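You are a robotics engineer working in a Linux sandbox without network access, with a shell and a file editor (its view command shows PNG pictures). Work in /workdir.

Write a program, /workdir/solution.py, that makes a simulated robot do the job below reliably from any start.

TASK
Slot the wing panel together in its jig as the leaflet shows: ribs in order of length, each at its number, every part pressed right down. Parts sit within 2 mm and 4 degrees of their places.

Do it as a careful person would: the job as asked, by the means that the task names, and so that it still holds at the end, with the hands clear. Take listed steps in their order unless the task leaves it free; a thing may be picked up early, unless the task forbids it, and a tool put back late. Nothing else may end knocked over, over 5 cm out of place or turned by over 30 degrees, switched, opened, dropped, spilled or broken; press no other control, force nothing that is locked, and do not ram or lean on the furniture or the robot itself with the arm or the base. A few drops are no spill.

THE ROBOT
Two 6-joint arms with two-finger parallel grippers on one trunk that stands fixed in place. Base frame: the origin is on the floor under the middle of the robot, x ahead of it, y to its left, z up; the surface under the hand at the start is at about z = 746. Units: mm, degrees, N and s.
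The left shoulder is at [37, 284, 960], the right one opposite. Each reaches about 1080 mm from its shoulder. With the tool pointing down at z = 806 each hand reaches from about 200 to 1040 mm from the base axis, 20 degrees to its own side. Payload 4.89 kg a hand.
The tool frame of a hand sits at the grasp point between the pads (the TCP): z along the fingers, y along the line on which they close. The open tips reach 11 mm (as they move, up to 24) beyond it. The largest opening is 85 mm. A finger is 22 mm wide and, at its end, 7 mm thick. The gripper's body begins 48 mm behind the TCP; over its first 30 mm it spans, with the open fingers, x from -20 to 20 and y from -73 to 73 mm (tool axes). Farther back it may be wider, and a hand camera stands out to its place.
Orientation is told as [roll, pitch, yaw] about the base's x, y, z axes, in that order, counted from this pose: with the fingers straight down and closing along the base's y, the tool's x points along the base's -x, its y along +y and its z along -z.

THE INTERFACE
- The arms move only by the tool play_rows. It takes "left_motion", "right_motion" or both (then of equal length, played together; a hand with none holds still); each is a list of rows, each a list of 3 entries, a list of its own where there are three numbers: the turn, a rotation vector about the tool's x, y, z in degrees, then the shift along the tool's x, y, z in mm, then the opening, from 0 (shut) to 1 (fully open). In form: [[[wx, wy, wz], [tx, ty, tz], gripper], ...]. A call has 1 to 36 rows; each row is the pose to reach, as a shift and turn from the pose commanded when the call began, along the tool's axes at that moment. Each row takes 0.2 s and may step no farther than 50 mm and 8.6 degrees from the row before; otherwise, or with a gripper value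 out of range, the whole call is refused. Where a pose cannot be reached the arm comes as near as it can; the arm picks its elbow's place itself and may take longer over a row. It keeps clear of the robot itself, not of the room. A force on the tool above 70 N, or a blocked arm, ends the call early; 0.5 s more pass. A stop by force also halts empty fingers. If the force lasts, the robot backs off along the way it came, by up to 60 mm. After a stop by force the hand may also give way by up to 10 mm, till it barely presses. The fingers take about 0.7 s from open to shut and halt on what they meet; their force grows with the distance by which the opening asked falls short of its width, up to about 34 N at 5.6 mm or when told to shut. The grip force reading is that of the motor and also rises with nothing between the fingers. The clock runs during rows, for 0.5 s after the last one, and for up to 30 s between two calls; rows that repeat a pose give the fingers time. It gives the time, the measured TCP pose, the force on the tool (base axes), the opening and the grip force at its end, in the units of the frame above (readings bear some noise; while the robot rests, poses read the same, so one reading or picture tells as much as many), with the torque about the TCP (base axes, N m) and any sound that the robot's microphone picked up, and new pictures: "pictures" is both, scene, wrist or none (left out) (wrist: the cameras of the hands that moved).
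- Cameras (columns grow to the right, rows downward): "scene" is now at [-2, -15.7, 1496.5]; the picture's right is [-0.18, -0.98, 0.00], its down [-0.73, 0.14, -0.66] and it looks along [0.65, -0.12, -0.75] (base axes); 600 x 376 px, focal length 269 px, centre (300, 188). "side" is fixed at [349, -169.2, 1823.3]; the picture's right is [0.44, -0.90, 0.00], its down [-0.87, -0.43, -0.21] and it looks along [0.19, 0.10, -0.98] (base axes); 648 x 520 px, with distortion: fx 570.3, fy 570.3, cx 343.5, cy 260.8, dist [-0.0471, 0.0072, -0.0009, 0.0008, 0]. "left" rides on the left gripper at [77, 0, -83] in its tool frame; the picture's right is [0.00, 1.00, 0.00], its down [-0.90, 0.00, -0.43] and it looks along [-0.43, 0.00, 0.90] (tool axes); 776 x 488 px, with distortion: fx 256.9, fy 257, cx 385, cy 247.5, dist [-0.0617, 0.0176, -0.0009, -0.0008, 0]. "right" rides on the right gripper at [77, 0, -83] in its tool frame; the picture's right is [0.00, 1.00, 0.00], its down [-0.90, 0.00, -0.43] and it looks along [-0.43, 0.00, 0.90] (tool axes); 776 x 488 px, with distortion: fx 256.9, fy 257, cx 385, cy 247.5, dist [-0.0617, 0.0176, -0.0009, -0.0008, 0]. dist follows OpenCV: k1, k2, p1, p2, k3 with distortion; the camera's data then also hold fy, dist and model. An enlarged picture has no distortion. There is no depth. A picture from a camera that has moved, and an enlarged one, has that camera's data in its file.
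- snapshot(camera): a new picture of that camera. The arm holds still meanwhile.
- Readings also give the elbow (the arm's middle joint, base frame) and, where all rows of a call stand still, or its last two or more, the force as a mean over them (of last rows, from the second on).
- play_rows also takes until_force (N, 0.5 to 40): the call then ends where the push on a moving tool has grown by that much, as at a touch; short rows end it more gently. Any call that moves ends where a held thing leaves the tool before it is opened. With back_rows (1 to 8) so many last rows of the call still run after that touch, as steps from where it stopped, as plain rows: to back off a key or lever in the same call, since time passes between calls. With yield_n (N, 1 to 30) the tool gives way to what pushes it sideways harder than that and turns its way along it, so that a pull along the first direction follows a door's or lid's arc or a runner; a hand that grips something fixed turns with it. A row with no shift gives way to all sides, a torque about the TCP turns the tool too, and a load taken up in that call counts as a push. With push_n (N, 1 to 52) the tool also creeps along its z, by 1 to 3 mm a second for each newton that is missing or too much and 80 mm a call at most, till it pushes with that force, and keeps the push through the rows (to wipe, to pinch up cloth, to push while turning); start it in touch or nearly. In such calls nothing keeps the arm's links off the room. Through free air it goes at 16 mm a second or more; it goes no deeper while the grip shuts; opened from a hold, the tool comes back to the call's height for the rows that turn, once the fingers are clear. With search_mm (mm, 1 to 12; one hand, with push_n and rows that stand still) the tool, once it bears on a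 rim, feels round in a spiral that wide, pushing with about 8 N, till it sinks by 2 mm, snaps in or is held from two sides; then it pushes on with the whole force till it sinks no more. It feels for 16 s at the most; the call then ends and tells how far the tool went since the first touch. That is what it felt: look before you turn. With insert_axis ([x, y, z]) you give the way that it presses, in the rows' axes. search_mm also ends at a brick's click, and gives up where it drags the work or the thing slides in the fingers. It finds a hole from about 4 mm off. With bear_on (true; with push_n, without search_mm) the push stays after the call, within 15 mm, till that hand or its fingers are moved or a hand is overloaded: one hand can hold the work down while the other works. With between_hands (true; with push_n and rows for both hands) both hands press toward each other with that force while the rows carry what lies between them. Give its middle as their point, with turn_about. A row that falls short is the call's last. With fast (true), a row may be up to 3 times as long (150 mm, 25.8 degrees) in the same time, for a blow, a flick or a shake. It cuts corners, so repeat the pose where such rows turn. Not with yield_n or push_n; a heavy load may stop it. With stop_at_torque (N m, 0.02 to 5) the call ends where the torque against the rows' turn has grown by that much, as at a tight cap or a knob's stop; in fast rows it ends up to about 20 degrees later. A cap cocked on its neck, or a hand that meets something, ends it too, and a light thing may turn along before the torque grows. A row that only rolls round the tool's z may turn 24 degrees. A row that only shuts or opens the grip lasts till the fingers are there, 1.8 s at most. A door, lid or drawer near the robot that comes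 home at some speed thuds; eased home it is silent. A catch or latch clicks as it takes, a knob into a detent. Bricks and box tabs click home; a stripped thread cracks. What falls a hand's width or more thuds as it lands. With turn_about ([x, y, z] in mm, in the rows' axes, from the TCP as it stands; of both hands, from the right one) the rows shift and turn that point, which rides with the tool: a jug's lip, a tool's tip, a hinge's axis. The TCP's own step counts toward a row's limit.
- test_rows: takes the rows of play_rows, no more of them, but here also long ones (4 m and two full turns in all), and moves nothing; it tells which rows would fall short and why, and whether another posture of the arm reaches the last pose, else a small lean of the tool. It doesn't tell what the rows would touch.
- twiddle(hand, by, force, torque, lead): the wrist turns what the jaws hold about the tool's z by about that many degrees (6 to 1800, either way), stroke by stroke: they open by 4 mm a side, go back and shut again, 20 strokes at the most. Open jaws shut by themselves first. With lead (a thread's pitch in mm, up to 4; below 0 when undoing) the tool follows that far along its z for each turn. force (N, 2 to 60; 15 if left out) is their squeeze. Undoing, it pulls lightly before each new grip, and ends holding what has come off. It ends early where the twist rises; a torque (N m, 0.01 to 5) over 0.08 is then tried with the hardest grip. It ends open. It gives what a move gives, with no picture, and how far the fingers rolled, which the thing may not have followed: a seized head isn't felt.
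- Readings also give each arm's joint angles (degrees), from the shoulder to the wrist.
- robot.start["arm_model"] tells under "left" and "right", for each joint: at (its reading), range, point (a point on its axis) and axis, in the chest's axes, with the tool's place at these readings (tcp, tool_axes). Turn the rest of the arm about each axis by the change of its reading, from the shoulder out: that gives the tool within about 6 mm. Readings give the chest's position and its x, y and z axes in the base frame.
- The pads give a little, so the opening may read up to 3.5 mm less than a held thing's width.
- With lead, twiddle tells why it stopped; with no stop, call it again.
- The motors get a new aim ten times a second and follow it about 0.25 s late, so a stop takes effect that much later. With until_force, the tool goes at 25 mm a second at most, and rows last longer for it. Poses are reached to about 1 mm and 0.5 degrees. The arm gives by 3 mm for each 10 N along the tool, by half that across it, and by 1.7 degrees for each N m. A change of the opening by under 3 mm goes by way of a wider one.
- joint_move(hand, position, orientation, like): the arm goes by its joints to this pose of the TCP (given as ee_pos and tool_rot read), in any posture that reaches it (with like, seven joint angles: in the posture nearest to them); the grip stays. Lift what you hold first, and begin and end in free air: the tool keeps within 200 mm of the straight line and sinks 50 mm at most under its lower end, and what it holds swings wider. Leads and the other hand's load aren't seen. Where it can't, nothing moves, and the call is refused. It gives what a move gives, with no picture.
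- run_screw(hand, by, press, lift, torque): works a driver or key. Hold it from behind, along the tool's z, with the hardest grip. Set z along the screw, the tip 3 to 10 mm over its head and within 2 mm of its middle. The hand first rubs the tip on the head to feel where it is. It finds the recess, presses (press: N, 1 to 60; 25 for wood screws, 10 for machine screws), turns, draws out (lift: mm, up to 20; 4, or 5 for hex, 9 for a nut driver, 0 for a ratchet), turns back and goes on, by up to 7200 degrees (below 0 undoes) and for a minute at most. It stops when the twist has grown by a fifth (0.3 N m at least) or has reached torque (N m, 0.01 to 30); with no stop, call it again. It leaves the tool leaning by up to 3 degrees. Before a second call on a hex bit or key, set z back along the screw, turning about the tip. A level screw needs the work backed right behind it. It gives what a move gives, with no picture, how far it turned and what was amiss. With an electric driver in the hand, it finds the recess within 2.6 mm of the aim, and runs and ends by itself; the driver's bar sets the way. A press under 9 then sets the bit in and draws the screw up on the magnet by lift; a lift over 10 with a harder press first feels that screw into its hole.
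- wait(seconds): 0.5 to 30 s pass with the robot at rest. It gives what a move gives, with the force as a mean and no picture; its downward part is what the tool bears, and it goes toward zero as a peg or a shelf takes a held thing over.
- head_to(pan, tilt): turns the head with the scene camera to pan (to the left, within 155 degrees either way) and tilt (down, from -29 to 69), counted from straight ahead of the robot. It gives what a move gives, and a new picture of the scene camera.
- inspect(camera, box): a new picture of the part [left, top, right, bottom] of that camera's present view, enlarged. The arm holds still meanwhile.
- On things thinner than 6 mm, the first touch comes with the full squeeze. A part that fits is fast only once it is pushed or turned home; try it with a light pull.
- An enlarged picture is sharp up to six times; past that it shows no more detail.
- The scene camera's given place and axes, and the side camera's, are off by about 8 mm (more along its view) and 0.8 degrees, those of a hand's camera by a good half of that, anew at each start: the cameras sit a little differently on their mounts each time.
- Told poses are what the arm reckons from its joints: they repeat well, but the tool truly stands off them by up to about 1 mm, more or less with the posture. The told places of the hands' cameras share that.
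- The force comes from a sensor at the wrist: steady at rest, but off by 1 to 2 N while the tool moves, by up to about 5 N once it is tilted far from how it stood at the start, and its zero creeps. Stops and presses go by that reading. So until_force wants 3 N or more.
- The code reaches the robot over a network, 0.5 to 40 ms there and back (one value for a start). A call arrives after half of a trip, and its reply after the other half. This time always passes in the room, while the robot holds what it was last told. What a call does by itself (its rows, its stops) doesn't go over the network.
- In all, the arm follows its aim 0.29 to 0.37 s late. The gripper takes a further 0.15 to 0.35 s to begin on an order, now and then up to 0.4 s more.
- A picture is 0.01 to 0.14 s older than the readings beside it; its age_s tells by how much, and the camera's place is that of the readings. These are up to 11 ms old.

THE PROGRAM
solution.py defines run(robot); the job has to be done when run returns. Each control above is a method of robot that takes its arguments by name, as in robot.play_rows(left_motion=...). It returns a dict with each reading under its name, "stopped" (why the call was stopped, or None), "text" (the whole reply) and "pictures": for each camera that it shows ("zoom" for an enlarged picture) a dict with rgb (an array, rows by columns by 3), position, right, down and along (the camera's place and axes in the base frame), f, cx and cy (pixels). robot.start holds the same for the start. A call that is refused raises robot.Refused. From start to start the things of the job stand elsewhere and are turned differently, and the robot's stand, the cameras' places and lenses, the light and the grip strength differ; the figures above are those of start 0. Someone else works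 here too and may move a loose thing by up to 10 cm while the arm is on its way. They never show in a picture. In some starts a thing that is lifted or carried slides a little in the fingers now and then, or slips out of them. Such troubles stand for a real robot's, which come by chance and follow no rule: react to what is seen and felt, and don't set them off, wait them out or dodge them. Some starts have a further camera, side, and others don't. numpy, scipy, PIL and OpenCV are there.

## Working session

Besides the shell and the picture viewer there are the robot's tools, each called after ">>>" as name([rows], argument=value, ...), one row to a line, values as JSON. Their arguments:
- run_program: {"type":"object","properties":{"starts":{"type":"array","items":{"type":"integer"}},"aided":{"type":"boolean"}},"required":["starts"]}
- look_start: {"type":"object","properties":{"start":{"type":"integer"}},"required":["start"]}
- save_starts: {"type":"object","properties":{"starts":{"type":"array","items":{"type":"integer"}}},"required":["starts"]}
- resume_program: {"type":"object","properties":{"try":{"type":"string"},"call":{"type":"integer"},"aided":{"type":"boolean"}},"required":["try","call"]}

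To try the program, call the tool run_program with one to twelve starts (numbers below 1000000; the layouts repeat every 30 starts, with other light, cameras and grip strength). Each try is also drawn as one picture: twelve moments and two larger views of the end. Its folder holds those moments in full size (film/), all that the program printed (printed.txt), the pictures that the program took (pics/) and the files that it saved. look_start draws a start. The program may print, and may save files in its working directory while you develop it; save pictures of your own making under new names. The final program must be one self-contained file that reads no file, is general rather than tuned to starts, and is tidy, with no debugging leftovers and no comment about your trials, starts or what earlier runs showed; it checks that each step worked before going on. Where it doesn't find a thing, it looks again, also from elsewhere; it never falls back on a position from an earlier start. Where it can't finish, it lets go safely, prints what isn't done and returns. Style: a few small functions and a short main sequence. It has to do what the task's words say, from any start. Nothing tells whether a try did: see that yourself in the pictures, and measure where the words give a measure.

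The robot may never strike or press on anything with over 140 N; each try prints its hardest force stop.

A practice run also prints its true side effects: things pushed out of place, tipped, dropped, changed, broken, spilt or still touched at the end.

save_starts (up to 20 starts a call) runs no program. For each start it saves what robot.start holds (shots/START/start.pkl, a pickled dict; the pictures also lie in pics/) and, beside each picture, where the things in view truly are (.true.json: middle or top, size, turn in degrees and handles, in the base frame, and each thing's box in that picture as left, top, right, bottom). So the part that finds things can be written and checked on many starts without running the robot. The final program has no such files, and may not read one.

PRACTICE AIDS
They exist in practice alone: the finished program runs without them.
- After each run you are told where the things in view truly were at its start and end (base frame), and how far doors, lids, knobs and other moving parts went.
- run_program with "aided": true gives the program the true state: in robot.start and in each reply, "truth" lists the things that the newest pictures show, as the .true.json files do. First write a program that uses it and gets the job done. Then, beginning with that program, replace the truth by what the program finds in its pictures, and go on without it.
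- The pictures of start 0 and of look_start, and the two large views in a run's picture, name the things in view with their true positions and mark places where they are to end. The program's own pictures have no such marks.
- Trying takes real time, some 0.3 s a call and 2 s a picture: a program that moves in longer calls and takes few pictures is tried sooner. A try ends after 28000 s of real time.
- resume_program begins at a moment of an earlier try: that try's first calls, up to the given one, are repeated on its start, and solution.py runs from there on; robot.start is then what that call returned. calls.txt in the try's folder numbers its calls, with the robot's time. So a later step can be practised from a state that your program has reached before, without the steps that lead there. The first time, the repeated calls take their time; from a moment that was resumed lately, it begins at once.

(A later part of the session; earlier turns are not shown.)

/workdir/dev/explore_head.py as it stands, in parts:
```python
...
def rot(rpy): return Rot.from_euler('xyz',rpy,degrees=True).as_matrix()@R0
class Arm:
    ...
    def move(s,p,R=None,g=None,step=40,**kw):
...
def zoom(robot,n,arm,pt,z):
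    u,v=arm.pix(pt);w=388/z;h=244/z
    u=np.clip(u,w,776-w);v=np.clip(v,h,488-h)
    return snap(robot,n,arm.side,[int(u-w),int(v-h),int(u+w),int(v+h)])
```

View /workdir/runs/006_start2/m1.png

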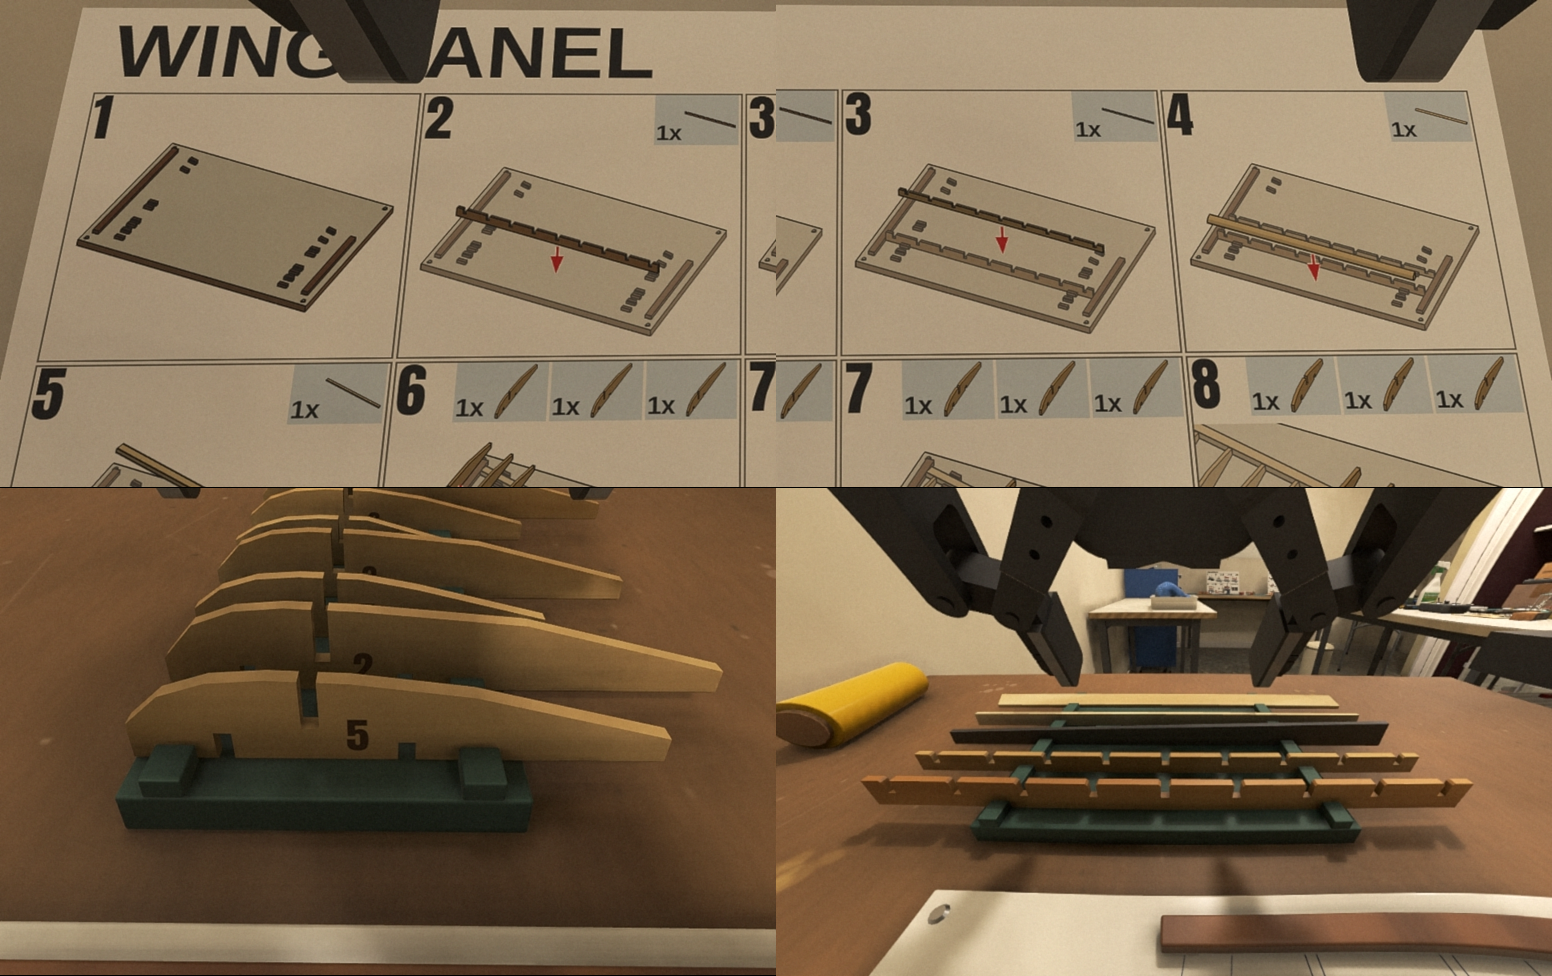

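View /workdir/runs/006_start2/m2.png

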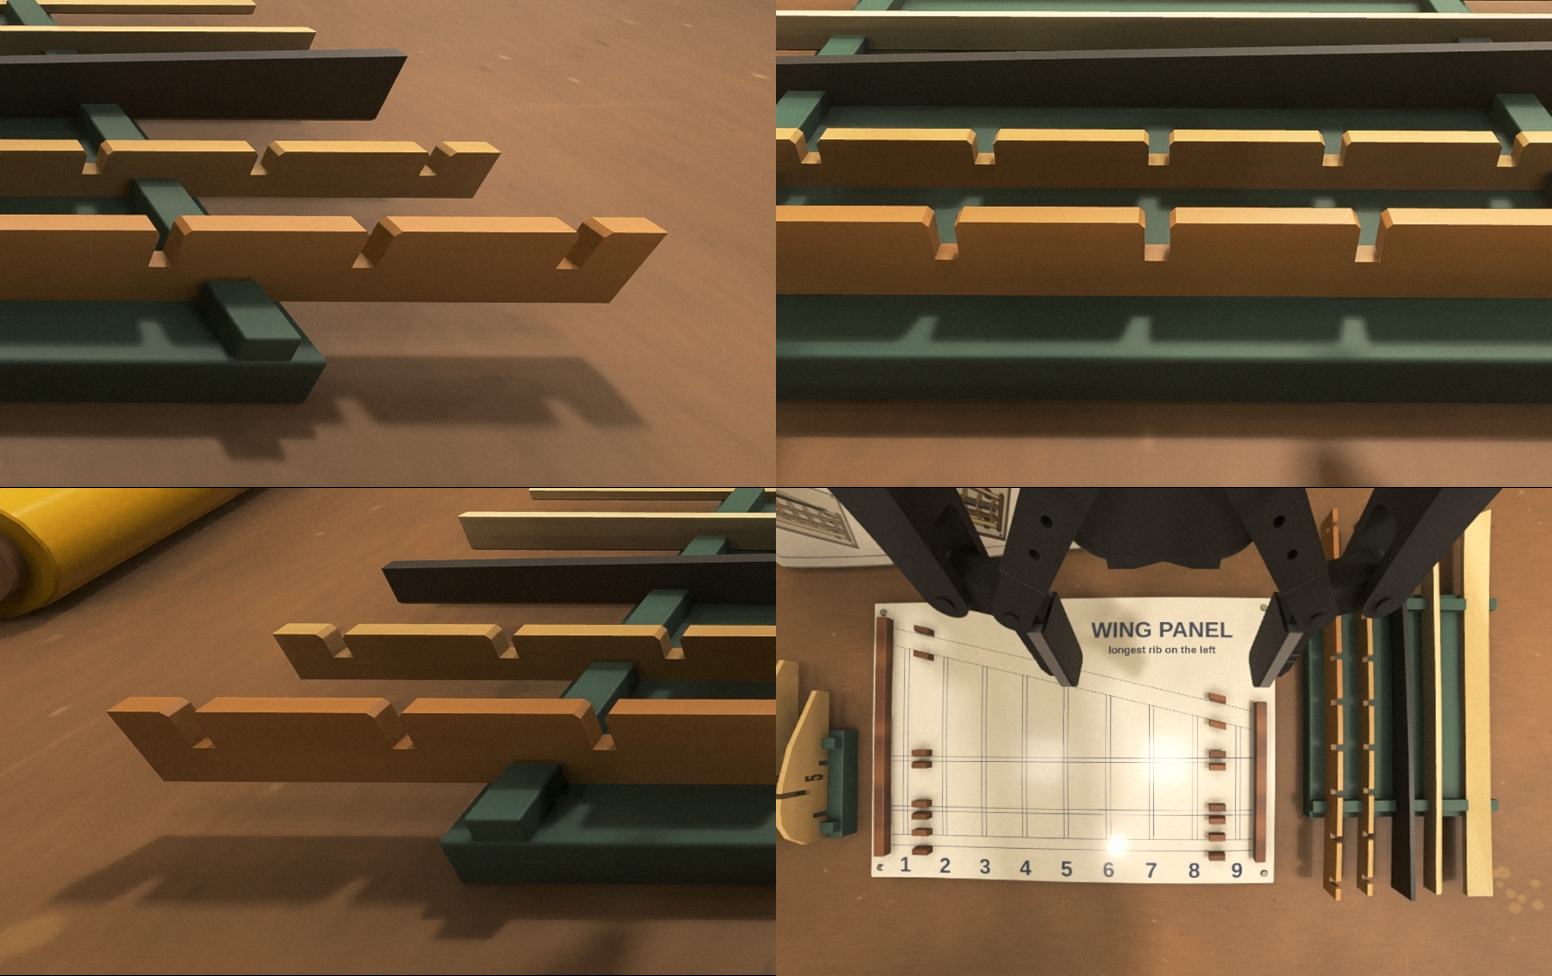

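View /workdir/runs/006_start2/m3.png

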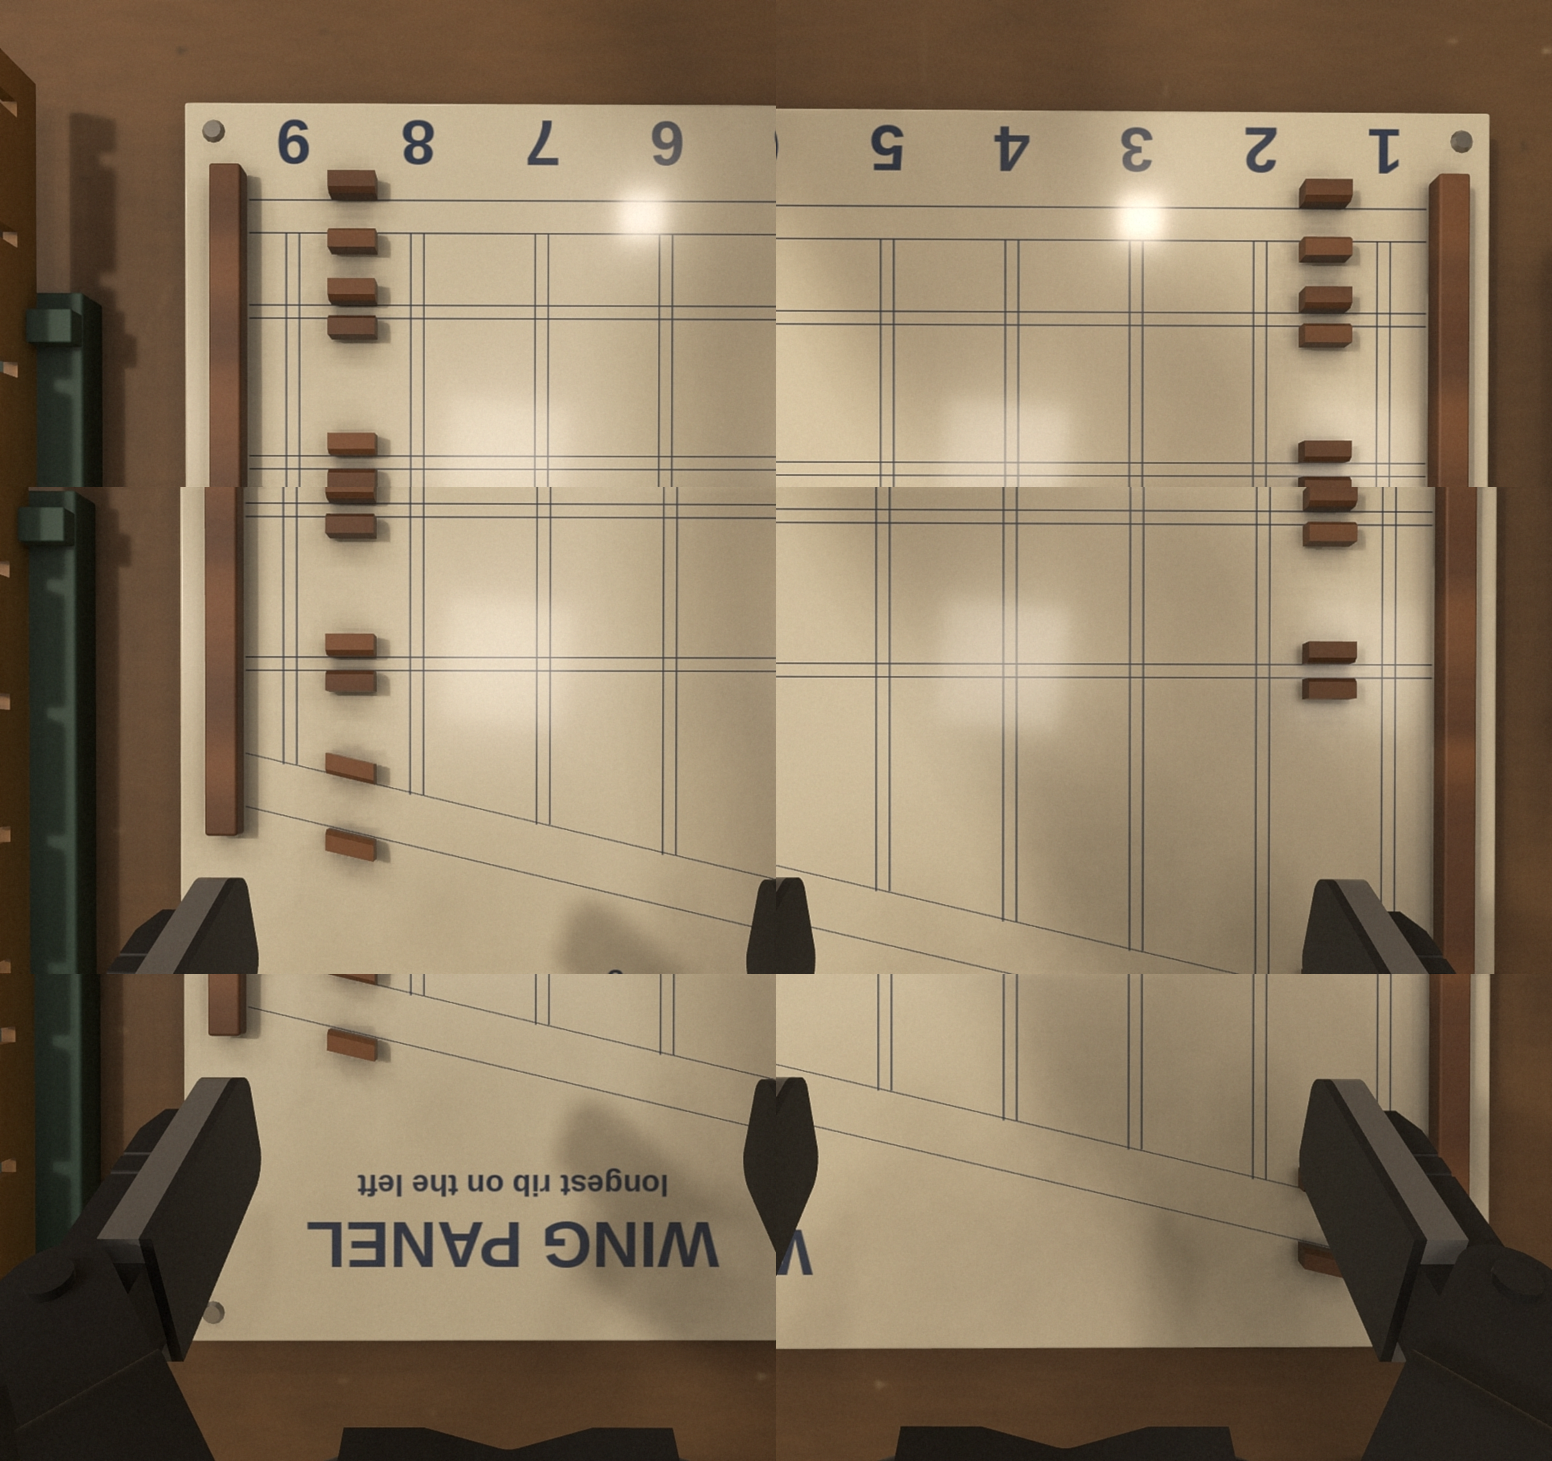

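```bash
cd /workdir
python3 - <<'EOF'
import pickle,numpy as np,cv2
P=pickle.load(open('runs/006_start2/P.pkl','rb'))
for k in ['jig0','jig0_0','jig0_1','rib_side1']:
    print(k,{a:b for a,b in P[k].items() if a!='rgb'})
def proj(p,X):
    d=X-p['position'];al=d@p['along'];x=d@p['right']/al;y=d@p['down']/al
    if 'dist' in p:
        k1,k2,p1,p2,k3=p['dist'];r2=x*x+y*y;k=1+k1*r2+k2*r2*r2
        x,y=x*k+2*p1*x*y+p2*(r2+2*x*x),y*k+p1*(r2+2*y*y)+2*p2*x*y
    return x*p['f']+p['cx'],y*p.get('fy',p['f'])+p['cy']
def rect(p,z,x0,x1,y0,y1,s):
    xs=np.arange(x1,x0,-1/s);ys=np.arange(y1,y0,-1/s)
    G=np.stack(np.broadcast_arrays(xs[:,None],ys[None,:],z),-1)
    u,v=proj(p,G)
    return cv2.remap(p['rgb'],u.astype('f'),v.astype('f'),cv2.INTER_LINEAR)
ims=[rect(P[k],752,550,830,-190,230,4) for k in ['jig0_2','jig1_2','jig0_1','jig1_1','jig0_0','jig1_0']]
out=np.zeros_like(ims[0])
for i in ims:
    m=cv2.erode((i.sum(2)>0).astype('u1'),np.ones((3,3)))>0;out[m]=i[m]
cv2.imwrite('pics/r.png',out[...,::-1])
EOF
```

```text
jig0 {'position': array([684.2, -69.7, 967.2]), 'right': array([ 2.5e-03,  1.0e+00, -2.0e-04]), 'down': array([ 0.9999, -0.0025,  0.0129]), 'along': array([ 1.290e-02, -2.000e-04, -9.999e-01]), 'f': 256.9, 'cx': 385.0, 'cy': 247.5, 'fy': 257.0, 'dist': array([-0.0617,  0.0176, -0.0009, -0.0008,  0.    ]), 'model': 'radial', 'age_s': 0.036, 'tcp': None, 'rot': None, 'box': None}
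jig0_0 {'position': array([684.1, -69.7, 967.2]), 'right': array([ 2.4e-03,  1.0e+00, -2.0e-04]), 'down': array([ 0.9999, -0.0024,  0.0132]), 'along': array([ 1.320e-02, -3.000e-04, -9.999e-01]), 'f': 732.6, 'cx': 497.3, 'cy': 554.3, 'age_s': 0.032, 'tcp': None, 'rot': None, 'box': [219, 61, 478, 224]}
jig0_1 {'position': array([684.1, -69.7, 967.2]), 'right': array([ 2.4e-03,  1.0e+00, -2.0e-04]), 'down': array([ 0.9999, -0.0024,  0.0133]), 'along': array([ 1.330e-02, -3.000e-04, -9.999e-01]), 'f': 747.3, 'cx': 498.7, 'cy': 270.3, 'age_s': 0.037, 'tcp': None, 'rot': None, 'box': [219, 157, 478, 320]}
rib_side1 {'position': array([649.9, 153.8, 853.7]), 'right': array([-1.0e+00, -9.0e-04, -3.4e-03]), 'down': array([-0.0035,  0.4899,  0.8717]), 'along': array([ 8.000e-04,  8.717e-01, -4.899e-01]), 'f': 540.2, 'cx': 388.1, 'cy': 388.1, 'age_s': 0.044, 'tcp': None, 'rot': None, 'box': [208, 71, 561, 293]}
```

View /workdir/pics/r.png

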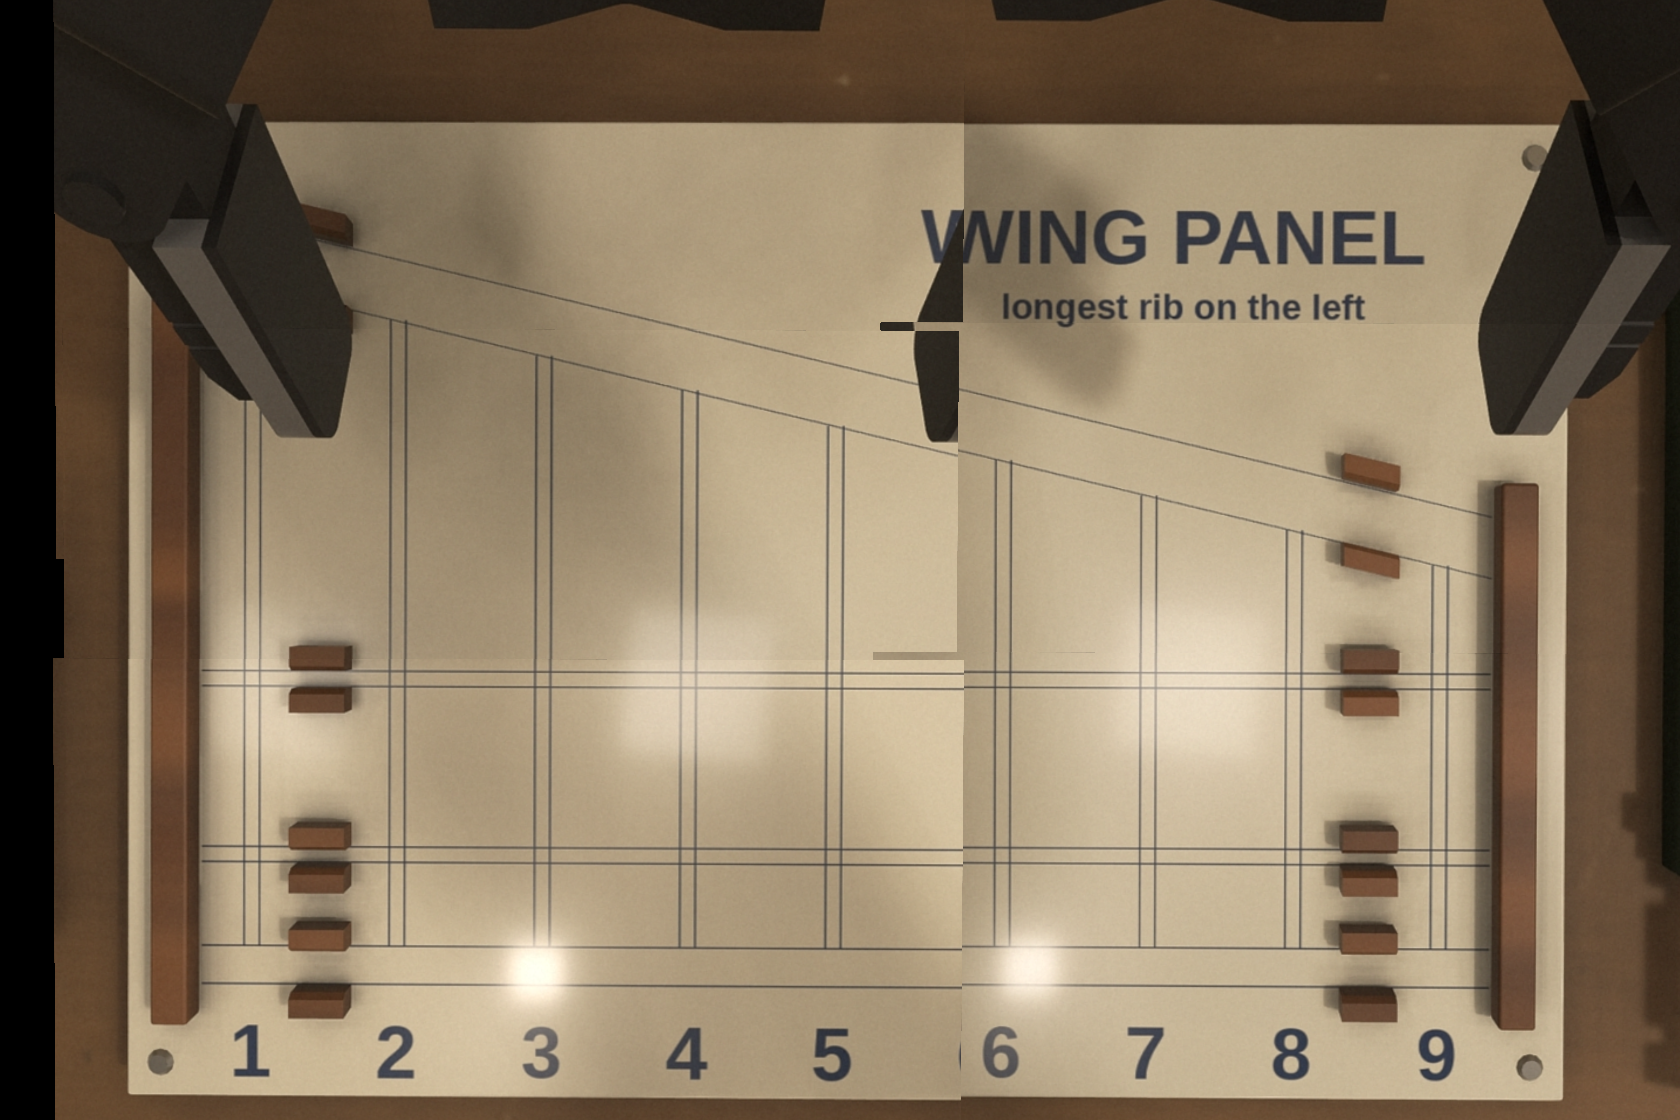

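```bash
cd /workdir; cat dev/explore_head.py > solution.py; cat >> solution.py <<'EOF'
def run(robot):
    L=Arm(robot,'left');Rr=Arm(robot,'right')
    T=robot.start['truth']
    m=[t for t in T if t['name']=='main spar'][0]['centre']
    J=np.array([m[0]-30,m[1]+240,752.])
    def view(a,n,p,rpy,z=None):
        r=a.move(p,rot(rpy),pictures='wrist')
        q=r['pictures'][a.side]; q['tcp']=r[a.side+'_ee_pos'];q['rot']=r[a.side+'_tool_rot'];q['q']=r[a.side+'_joint angles']
        P[a.side+n]=q
        if z: zoom(robot,a.side+n+'z',a,J+[-30,0,0],z)
    L.move([520,500,1030])
    for a,sg in ((Rr,1),(L,-1)):
        a.move(J+[0,0,200])
        for i,y in enumerate([0,70,140,-70,-140]):
            if i==3: a.move(J+[0,0,110],rot([0,0,0]))
            view(a,f'y{i}',J+[0,0,110],[0,0,y],z=2.5 if i in(0,1) else None)
        a.move(J+[0,0,110],rot([0,0,0]))
        for i,(r_,p_) in enumerate([(0,25),(0,-20),(20,10),(-20,10)]):
            view(a,f't{i}',J+[0,0,110],[r_,p_,0])
        for i,d in enumerate([(-40,-120,60),(-40,120,60),(60,0,60),(-40,0,60),(0,0,220)]):
            view(a,f'p{i}',J+d,[0,0,0])
        view(a,'q',J+[-40,0,60],[0,0,90*sg])
        a.move(J+[-30,0,60],rot([0,0,0]),g=0)
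        r=a.move(a.p,pictures='wrist'); P[a.side+'shut']=r['pictures'][a.side]
        a.move(J+[-30,0,32])
        for k in range(12):
            r=a.move(a.p-[0,0,1]); print('  F',r[a.side+'_ft_force'],r[a.side+'_opening'])
            if abs(r[a.side+'_ft_force'][2])>10: break
        a.move(J+[-30,0,100],g=1)
        a.move([520,-450*sg,1030])
    P['model']=robot.start['arm_model'];P['J']=J
    pickle.dump(P,open('P.pkl','wb'))
EOF
```

```text
(no output)
```

>>> run_program(starts=[2,7], aided=true)

```text
start 2: the program ran to its end; ended at 148 s after 75 calls; force stops 0; side effects: none; picture: runs/007_start2/film.png
truly, at the start (base frame, mm): wing rib middle [659.0, 463.0, 766.0], turned -90.0 degrees; wing rib middle [641.0, 436.0, 764.0], turned -90.0 degrees; wing rib middle [672.0, 409.0, 767.0], turned -90.0 degrees; wing rib middle [650.0, 382.0, 765.0], turned -90.0 degrees; wing rib middle [636.0, 355.0, 763.0], turned -90.0 degrees; wing rib middle [663.0, 328.0, 766.0], turned -90.0 degrees; wing rib middle [645.0, 301.0, 764.0], turned -90.0 degrees; wing rib middle [668.0, 274.0, 767.0], turned -90.0 degrees; wing rib middle [654.0, 247.0, 765.0], turned -90.0 degrees; main spar middle [710.0, -212.0, 761.0], turned 0.0 degrees; rear spar middle [710.0, -243.0, 758.0], turned 0.0 degrees; top spar middle [710.0, -274.0, 762.0], turned 0.0 degrees; leading edge strip middle [710.0, -307.0, 758.0], turned 0.0 degrees; trailing edge strip middle [710.0, -346.0, 756.0], turned 0.0 degrees; leaflet middle [949.0, 91.0, 873.0], turned -87.0 degrees; yellow video lead middle [636.0, 569.0, 743.0]
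truly, at the end (base frame, mm): wing rib middle [659.0, 463.0, 766.0], turned -90.0 degrees; wing rib middle [641.0, 436.0, 764.0], turned -90.0 degrees; wing rib middle [672.0, 409.0, 767.0], turned -90.0 degrees; wing rib middle [650.0, 382.0, 765.0], turned -90.0 degrees; wing rib middle [636.0, 355.0, 763.0], turned -90.0 degrees; wing rib middle [663.0, 328.0, 766.0], turned -90.0 degrees; wing rib middle [645.0, 301.0, 764.0], turned -90.0 degrees; wing rib middle [668.0, 274.0, 767.0], turned -90.0 degrees; wing rib middle [654.0, 247.0, 765.0], turned -90.0 degrees; main spar middle [710.0, -212.0, 761.0], turned 0.0 degrees; rear spar middle [710.0, -243.0, 758.0], turned 0.0 degrees; top spar middle [710.0, -274.0, 762.0], turned 0.0 degrees; leading edge strip middle [710.0, -307.0, 758.0], turned 0.0 degrees; trailing edge strip middle [710.0, -346.0, 756.0], turned 0.0 degrees; yellow video lead middle [636.0, 569.0, 743.0]; yellow video plug middle [729.0, 545.0, 746.0], turned -90.0 degrees
.9, 779.6] [-0.1, 0.1, 0.2]
  F [0.0, 0.5, 0.2] 0.0
None [650.2, 27.8, 778.7] [-0.1, 0.1, 0.2]
  F [0.3, 0.2, 0.2] 0.0
None [650.0, 27.9, 777.5] [-0.1, 0.1, 0.2]
  F [0.2, 0.2, 0.5] 0.0
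None [650.2, 28.1, 776.7] [-0.1, 0.1, 0.2]
  F [0.1, 0.1, 0.7] 0.0
None [650.2, 28.1, 776.4] [-0.1, 0.0, 0.2]
  F [0.3, -0.1, 2.5] 0.0
None [650.2, 28.1, 776.4] [-0.1, 0.0, 0.2]
  F [-0.3, -0.1, 3.0] 0.0
None [650.2, 28.1, 776.4] [-0.1, 0.0, 0.2]
  F [-0.7, -0.7, 5.2] 0.0
None [650.2, 28.1, 776.4] [-0.1, 0.0, 0.2]
  F [-1.2, -1.2, 7.2] 0.0
None [650.2, 28.1, 776.4] [-0.1, 0.0, 0.2]
  F [-1.8, -1.1, 9.4] 0.0
None [650.0, 28.6, 852.0] [0.0, 0.2, 0.2]
None [519.6, -449.8, 1029.5] [0.0, 0.2, 0.2]
None [680.6, 28.1, 952.0] [0.0, 0.1, -0.1]
None [680.2, 28.1, 862.0] [0.0, 0.0, -0.1]
None [680.1, 28.0, 862.1] [0.1, 0.0, 70.0]
None [680.0, 28.0, 862.1] [0.2, -0.1, 140.0]
None [679.8, 27.8, 862.0] [0.0, 0.0, 0.0]
None [679.7, 27.7, 862.0] [-0.1, -0.1, -69.9]
None [680.3, 27.7, 861.9] [-0.1, -0.2, -140.0]
None [680.3, 28.3, 861.9] [0.0, -0.2, 0.0]
None [680.2, 28.0, 861.6] [-0.3, 24.9, -0.1]
None [680.5, 27.9, 862.1] [0.1, -19.9, -0.1]
None [680.0, 28.0, 861.7] [20.0, 9.8, 0.0]
None [680.6, 27.8, 862.0] [-20.1, 10.1, 0.0]
None [640.0, -92.1, 811.8] [-0.1, 0.1, 0.2]
None [639.8, 148.1, 812.1] [-0.1, 0.1, 0.2]
None [740.3, 27.9, 811.9] [-0.1, 0.2, 0.2]
None [640.1, 28.2, 811.9] [-0.1, 0.1, 0.2]
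None [679.5, 28.5, 972.2] [-0.1, 0.1, 0.2]
None [639.8, 27.8, 811.8] [-0.2, 0.2, -89.9]
None [650.7, 28.7, 812.6] [0.0, 0.2, 0.2]
None [650.7, 28.7, 812.6] [0.0, 0.2, 0.1]
None [649.6, 28.2, 784.3] [0.0, 0.2, 0.1]
None [650.6, 28.5, 783.4] [0.0, 0.2, 0.1]
  F [0.0, -0.4, 0.2] 0.0
None [650.7, 28.7, 782.3] [0.0, 0.2, 0.1]
  F [-0.3, -0.5, 0.3] 0.0
None [650.6, 28.4, 781.3] [0.0, 0.2, 0.1]
  F [0.0, -0.3, 0.7] 0.0
None [650.5, 28.6, 780.2] [0.0, 0.2, 0.1]
  F [-0.1, -0.7, 0.3] 0.0
None [650.6, 28.3, 779.4] [0.0, 0.2, 0.1]
  F [0.2, -0.6, 0.6] 0.0
None [650.5, 28.5, 778.2] [0.0, 0.2, 0.1]
  F [0.0, -0.6, 0.7] 0.0
None [650.7, 28.3, 777.5] [0.0, 0.2, 0.1]
  F [-0.1, -0.5, 0.4] 0.0
None [650.7, 28.3, 776.2] [0.0, 0.2, 0.1]
  F [0.4, -0.3, 0.7] 0.0
None [650.3, 28.1, 775.3] [0.0, 0.2, 0.1]
  F [-0.1, -0.5, 1.6] 0.0
None [650.3, 28.1, 775.3] [0.0, 0.2, 0.1]
  F [-0.5, -0.4, 3.2] 0.0
None [650.2, 28.1, 775.3] [0.0, 0.1, 0.1]
  F [-0.8, -0.2, 5.4] 0.0
None [650.2, 28.1, 775.3] [0.0, 0.1, 0.1]
  F [-1.5, 0.6, 7.5] 0.0
None [649.5, 28.5, 852.1] [-0.2, 0.0, 0.1]
None [519.5, 449.9, 1030.0] [-0.2, 0.0, 0.1]

start 7: the program ran to its end; ended at 148 s after 74 calls; force stops 0; side effects: none; picture: runs/007_start7/film.png
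truly, at the start (base frame, mm): wing rib middle [709.0, 363.0, 766.0], turned -90.0 degrees; wing rib middle [691.0, 336.0, 764.0], turned -90.0 degrees; wing rib middle [722.0, 309.0, 767.0], turned -90.0 degrees; wing rib middle [700.0, 282.0, 765.0], turned -90.0 degrees; wing rib middle [686.0, 255.0, 763.0], turned -90.0 degrees; wing rib middle [713.0, 228.0, 766.0], turned -90.0 degrees; wing rib middle [695.0, 201.0, 764.0], turned -90.0 degrees; wing rib middle [718.0, 174.0, 767.0], turned -90.0 degrees; wing rib middle [704.0, 147.0, 765.0], turned -90.0 degrees; main spar middle [760.0, -312.0, 761.0], turned 0.0 degrees; rear spar middle [760.0, -343.0, 758.0], turned 0.0 degrees; top spar middle [760.0, -374.0, 762.0], turned 0.0 degrees; leading edge strip middle [760.0, -407.0, 758.0], turned 0.0 degrees; trailing edge strip middle [760.0, -446.0, 756.0], turned 0.0 degrees; leaflet middle [978.0, -67.0, 873.0], turned -92.0 degrees
truly, at the end (base frame, mm): wing rib middle [709.0, 363.0, 766.0], turned -90.0 degrees; wing rib middle [691.0, 336.0, 764.0], turned -90.0 degrees; wing rib middle [722.0, 309.0, 767.0], turned -90.0 degrees; wing rib middle [700.0, 282.0, 765.0], turned -90.0 degrees; wing rib middle [686.0, 255.0, 763.0], turned -90.0 degrees; wing rib middle [713.0, 228.0, 766.0], turned -90.0 degrees; wing rib middle [695.0, 201.0, 764.0], turned -90.0 degrees; wing rib middle [718.0, 174.0, 767.0], turned -90.0 degrees; wing rib middle [704.0, 147.0, 765.0], turned -90.0 degrees; main spar middle [760.0, -312.0, 761.0], turned 0.0 degrees; rear spar middle [760.0, -343.0, 758.0], turned 0.0 degrees; top spar middle [760.0, -374.0, 762.0], turned 0.0 degrees; leading edge strip middle [760.0, -407.0, 758.0], turned 0.0 degrees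; trailing edge strip middle [760.0, -446.0, 756.0], turned 0.0 degrees; yellow video lead middle [686.0, 469.0, 743.0]; red power lead middle [658.0, 625.0, 742.0]
6, -71.9, 780.4] [0.0, 0.1, 0.1]
  F [-0.3, 0.0, 0.1] 0.0
None [700.4, -71.8, 779.3] [0.0, 0.1, 0.1]
  F [-0.3, -0.2, 0.4] 0.0
None [700.7, -72.1, 778.3] [0.0, 0.1, 0.1]
  F [-0.2, 0.1, 0.1] 0.0
None [700.7, -71.8, 777.5] [0.0, 0.1, 0.1]
  F [0.0, -0.1, 0.1] 0.0
None [700.7, -72.0, 776.5] [0.0, 0.1, 0.1]
  F [-0.4, 0.3, -0.2] 0.0
None [700.8, -72.0, 776.4] [0.0, 0.1, 0.1]
  F [-0.1, 0.0, 2.1] 0.0
None [700.8, -72.0, 776.4] [0.0, 0.0, 0.1]
  F [-0.8, -0.1, 4.4] 0.0
None [700.8, -72.0, 776.4] [0.0, 0.0, 0.1]
  F [-1.7, -0.2, 6.6] 0.0
None [700.8, -72.0, 776.3] [0.0, 0.0, 0.1]
  F [-2.0, -0.6, 8.8] 0.0
None [700.4, -71.9, 852.1] [0.2, 0.1, 0.1]
None [519.4, -449.9, 1029.8] [0.2, 0.0, 0.0]
None [729.1, -71.5, 951.3] [0.0, 0.1, 0.0]
None [729.7, -71.7, 861.9] [0.0, 0.0, 0.0]
None [729.7, -71.7, 861.9] [0.1, 0.0, 69.9]
None [729.7, -71.7, 861.9] [0.2, -0.1, 140.0]
None [729.5, -71.9, 861.9] [0.0, 0.0, 0.1]
None [729.5, -71.9, 861.8] [-0.1, -0.1, -70.0]
None [729.5, -72.0, 861.7] [-0.1, -0.1, -140.2]
None [729.3, -72.0, 861.9] [0.0, -0.1, -0.1]
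None [729.1, -71.2, 862.1] [-0.2, 22.0, -0.2]
None [728.9, -71.3, 861.5] [0.1, -23.0, 0.0]
None [728.6, -71.3, 861.6] [19.9, 7.1, 0.1]
None [728.8, -71.5, 861.8] [-20.1, 7.1, -0.1]
None [690.8, -191.5, 810.0] [-0.1, -3.0, 0.1]
None [691.0, 48.9, 809.6] [-0.2, -2.9, 0.2]
None [790.7, -71.1, 814.6] [-0.1, -2.9, 0.1]
None [691.2, -70.6, 809.8] [-0.2, -3.0, 0.1]
None [722.9, -71.3, 971.6] [-0.1, -2.9, 0.1]
None [691.2, -71.3, 809.4] [2.9, -0.1, -89.9]
None [701.4, -71.0, 810.4] [-0.1, -2.7, 0.1]
None [701.4, -71.0, 810.5] [-0.1, -2.7, 0.1]
None [702.8, -71.6, 782.3] [-0.1, -2.7, 0.1]
None [702.6, -71.5, 781.1] [-0.1, -2.7, 0.1]
  F [-0.6, 0.8, 0.3] 0.0
None [702.7, -71.5, 780.3] [-0.1, -2.7, 0.1]
  F [-0.5, 1.2, 0.3] 0.0
None [702.7, -71.6, 779.3] [-0.1, -2.7, 0.1]
  F [0.3, 0.5, 0.9] 0.0
None [702.7, -71.5, 778.5] [-0.1, -2.7, 0.1]
  F [-0.8, 1.6, 1.0] 0.0
None [702.8, -71.5, 777.3] [-0.1, -2.7, 0.1]
  F [-0.5, 0.5, 1.4] 0.0
None [702.7, -71.5, 776.2] [-0.1, -2.7, 0.1]
  F [-1.0, 1.1, 0.7] 0.0
None [702.7, -71.5, 776.2] [-0.1, -2.7, 0.1]
  F [-0.8, 0.7, 3.5] 0.0
None [702.7, -71.5, 776.2] [-0.1, -2.6, 0.1]
  F [-1.0, 0.9, 5.3] 0.0
None [702.8, -71.5, 776.2] [-0.1, -2.6, 0.1]
  F [-1.4, 1.1, 6.9] 0.0
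None [702.8, -71.5, 776.1] [0.0, -2.4, 0.0]
  F [-4.3, 3.2, 9.0] 0.0
None [702.9, -71.5, 776.1] [0.0, -2.4, 0.0]
  F [-4.7, 3.2, 11.2] 0.0
None [699.3, -71.4, 850.5] [-0.2, -2.7, 0.0]
None [510.1, 451.5, 1017.6] [-0.2, -2.7, 0.0]
```

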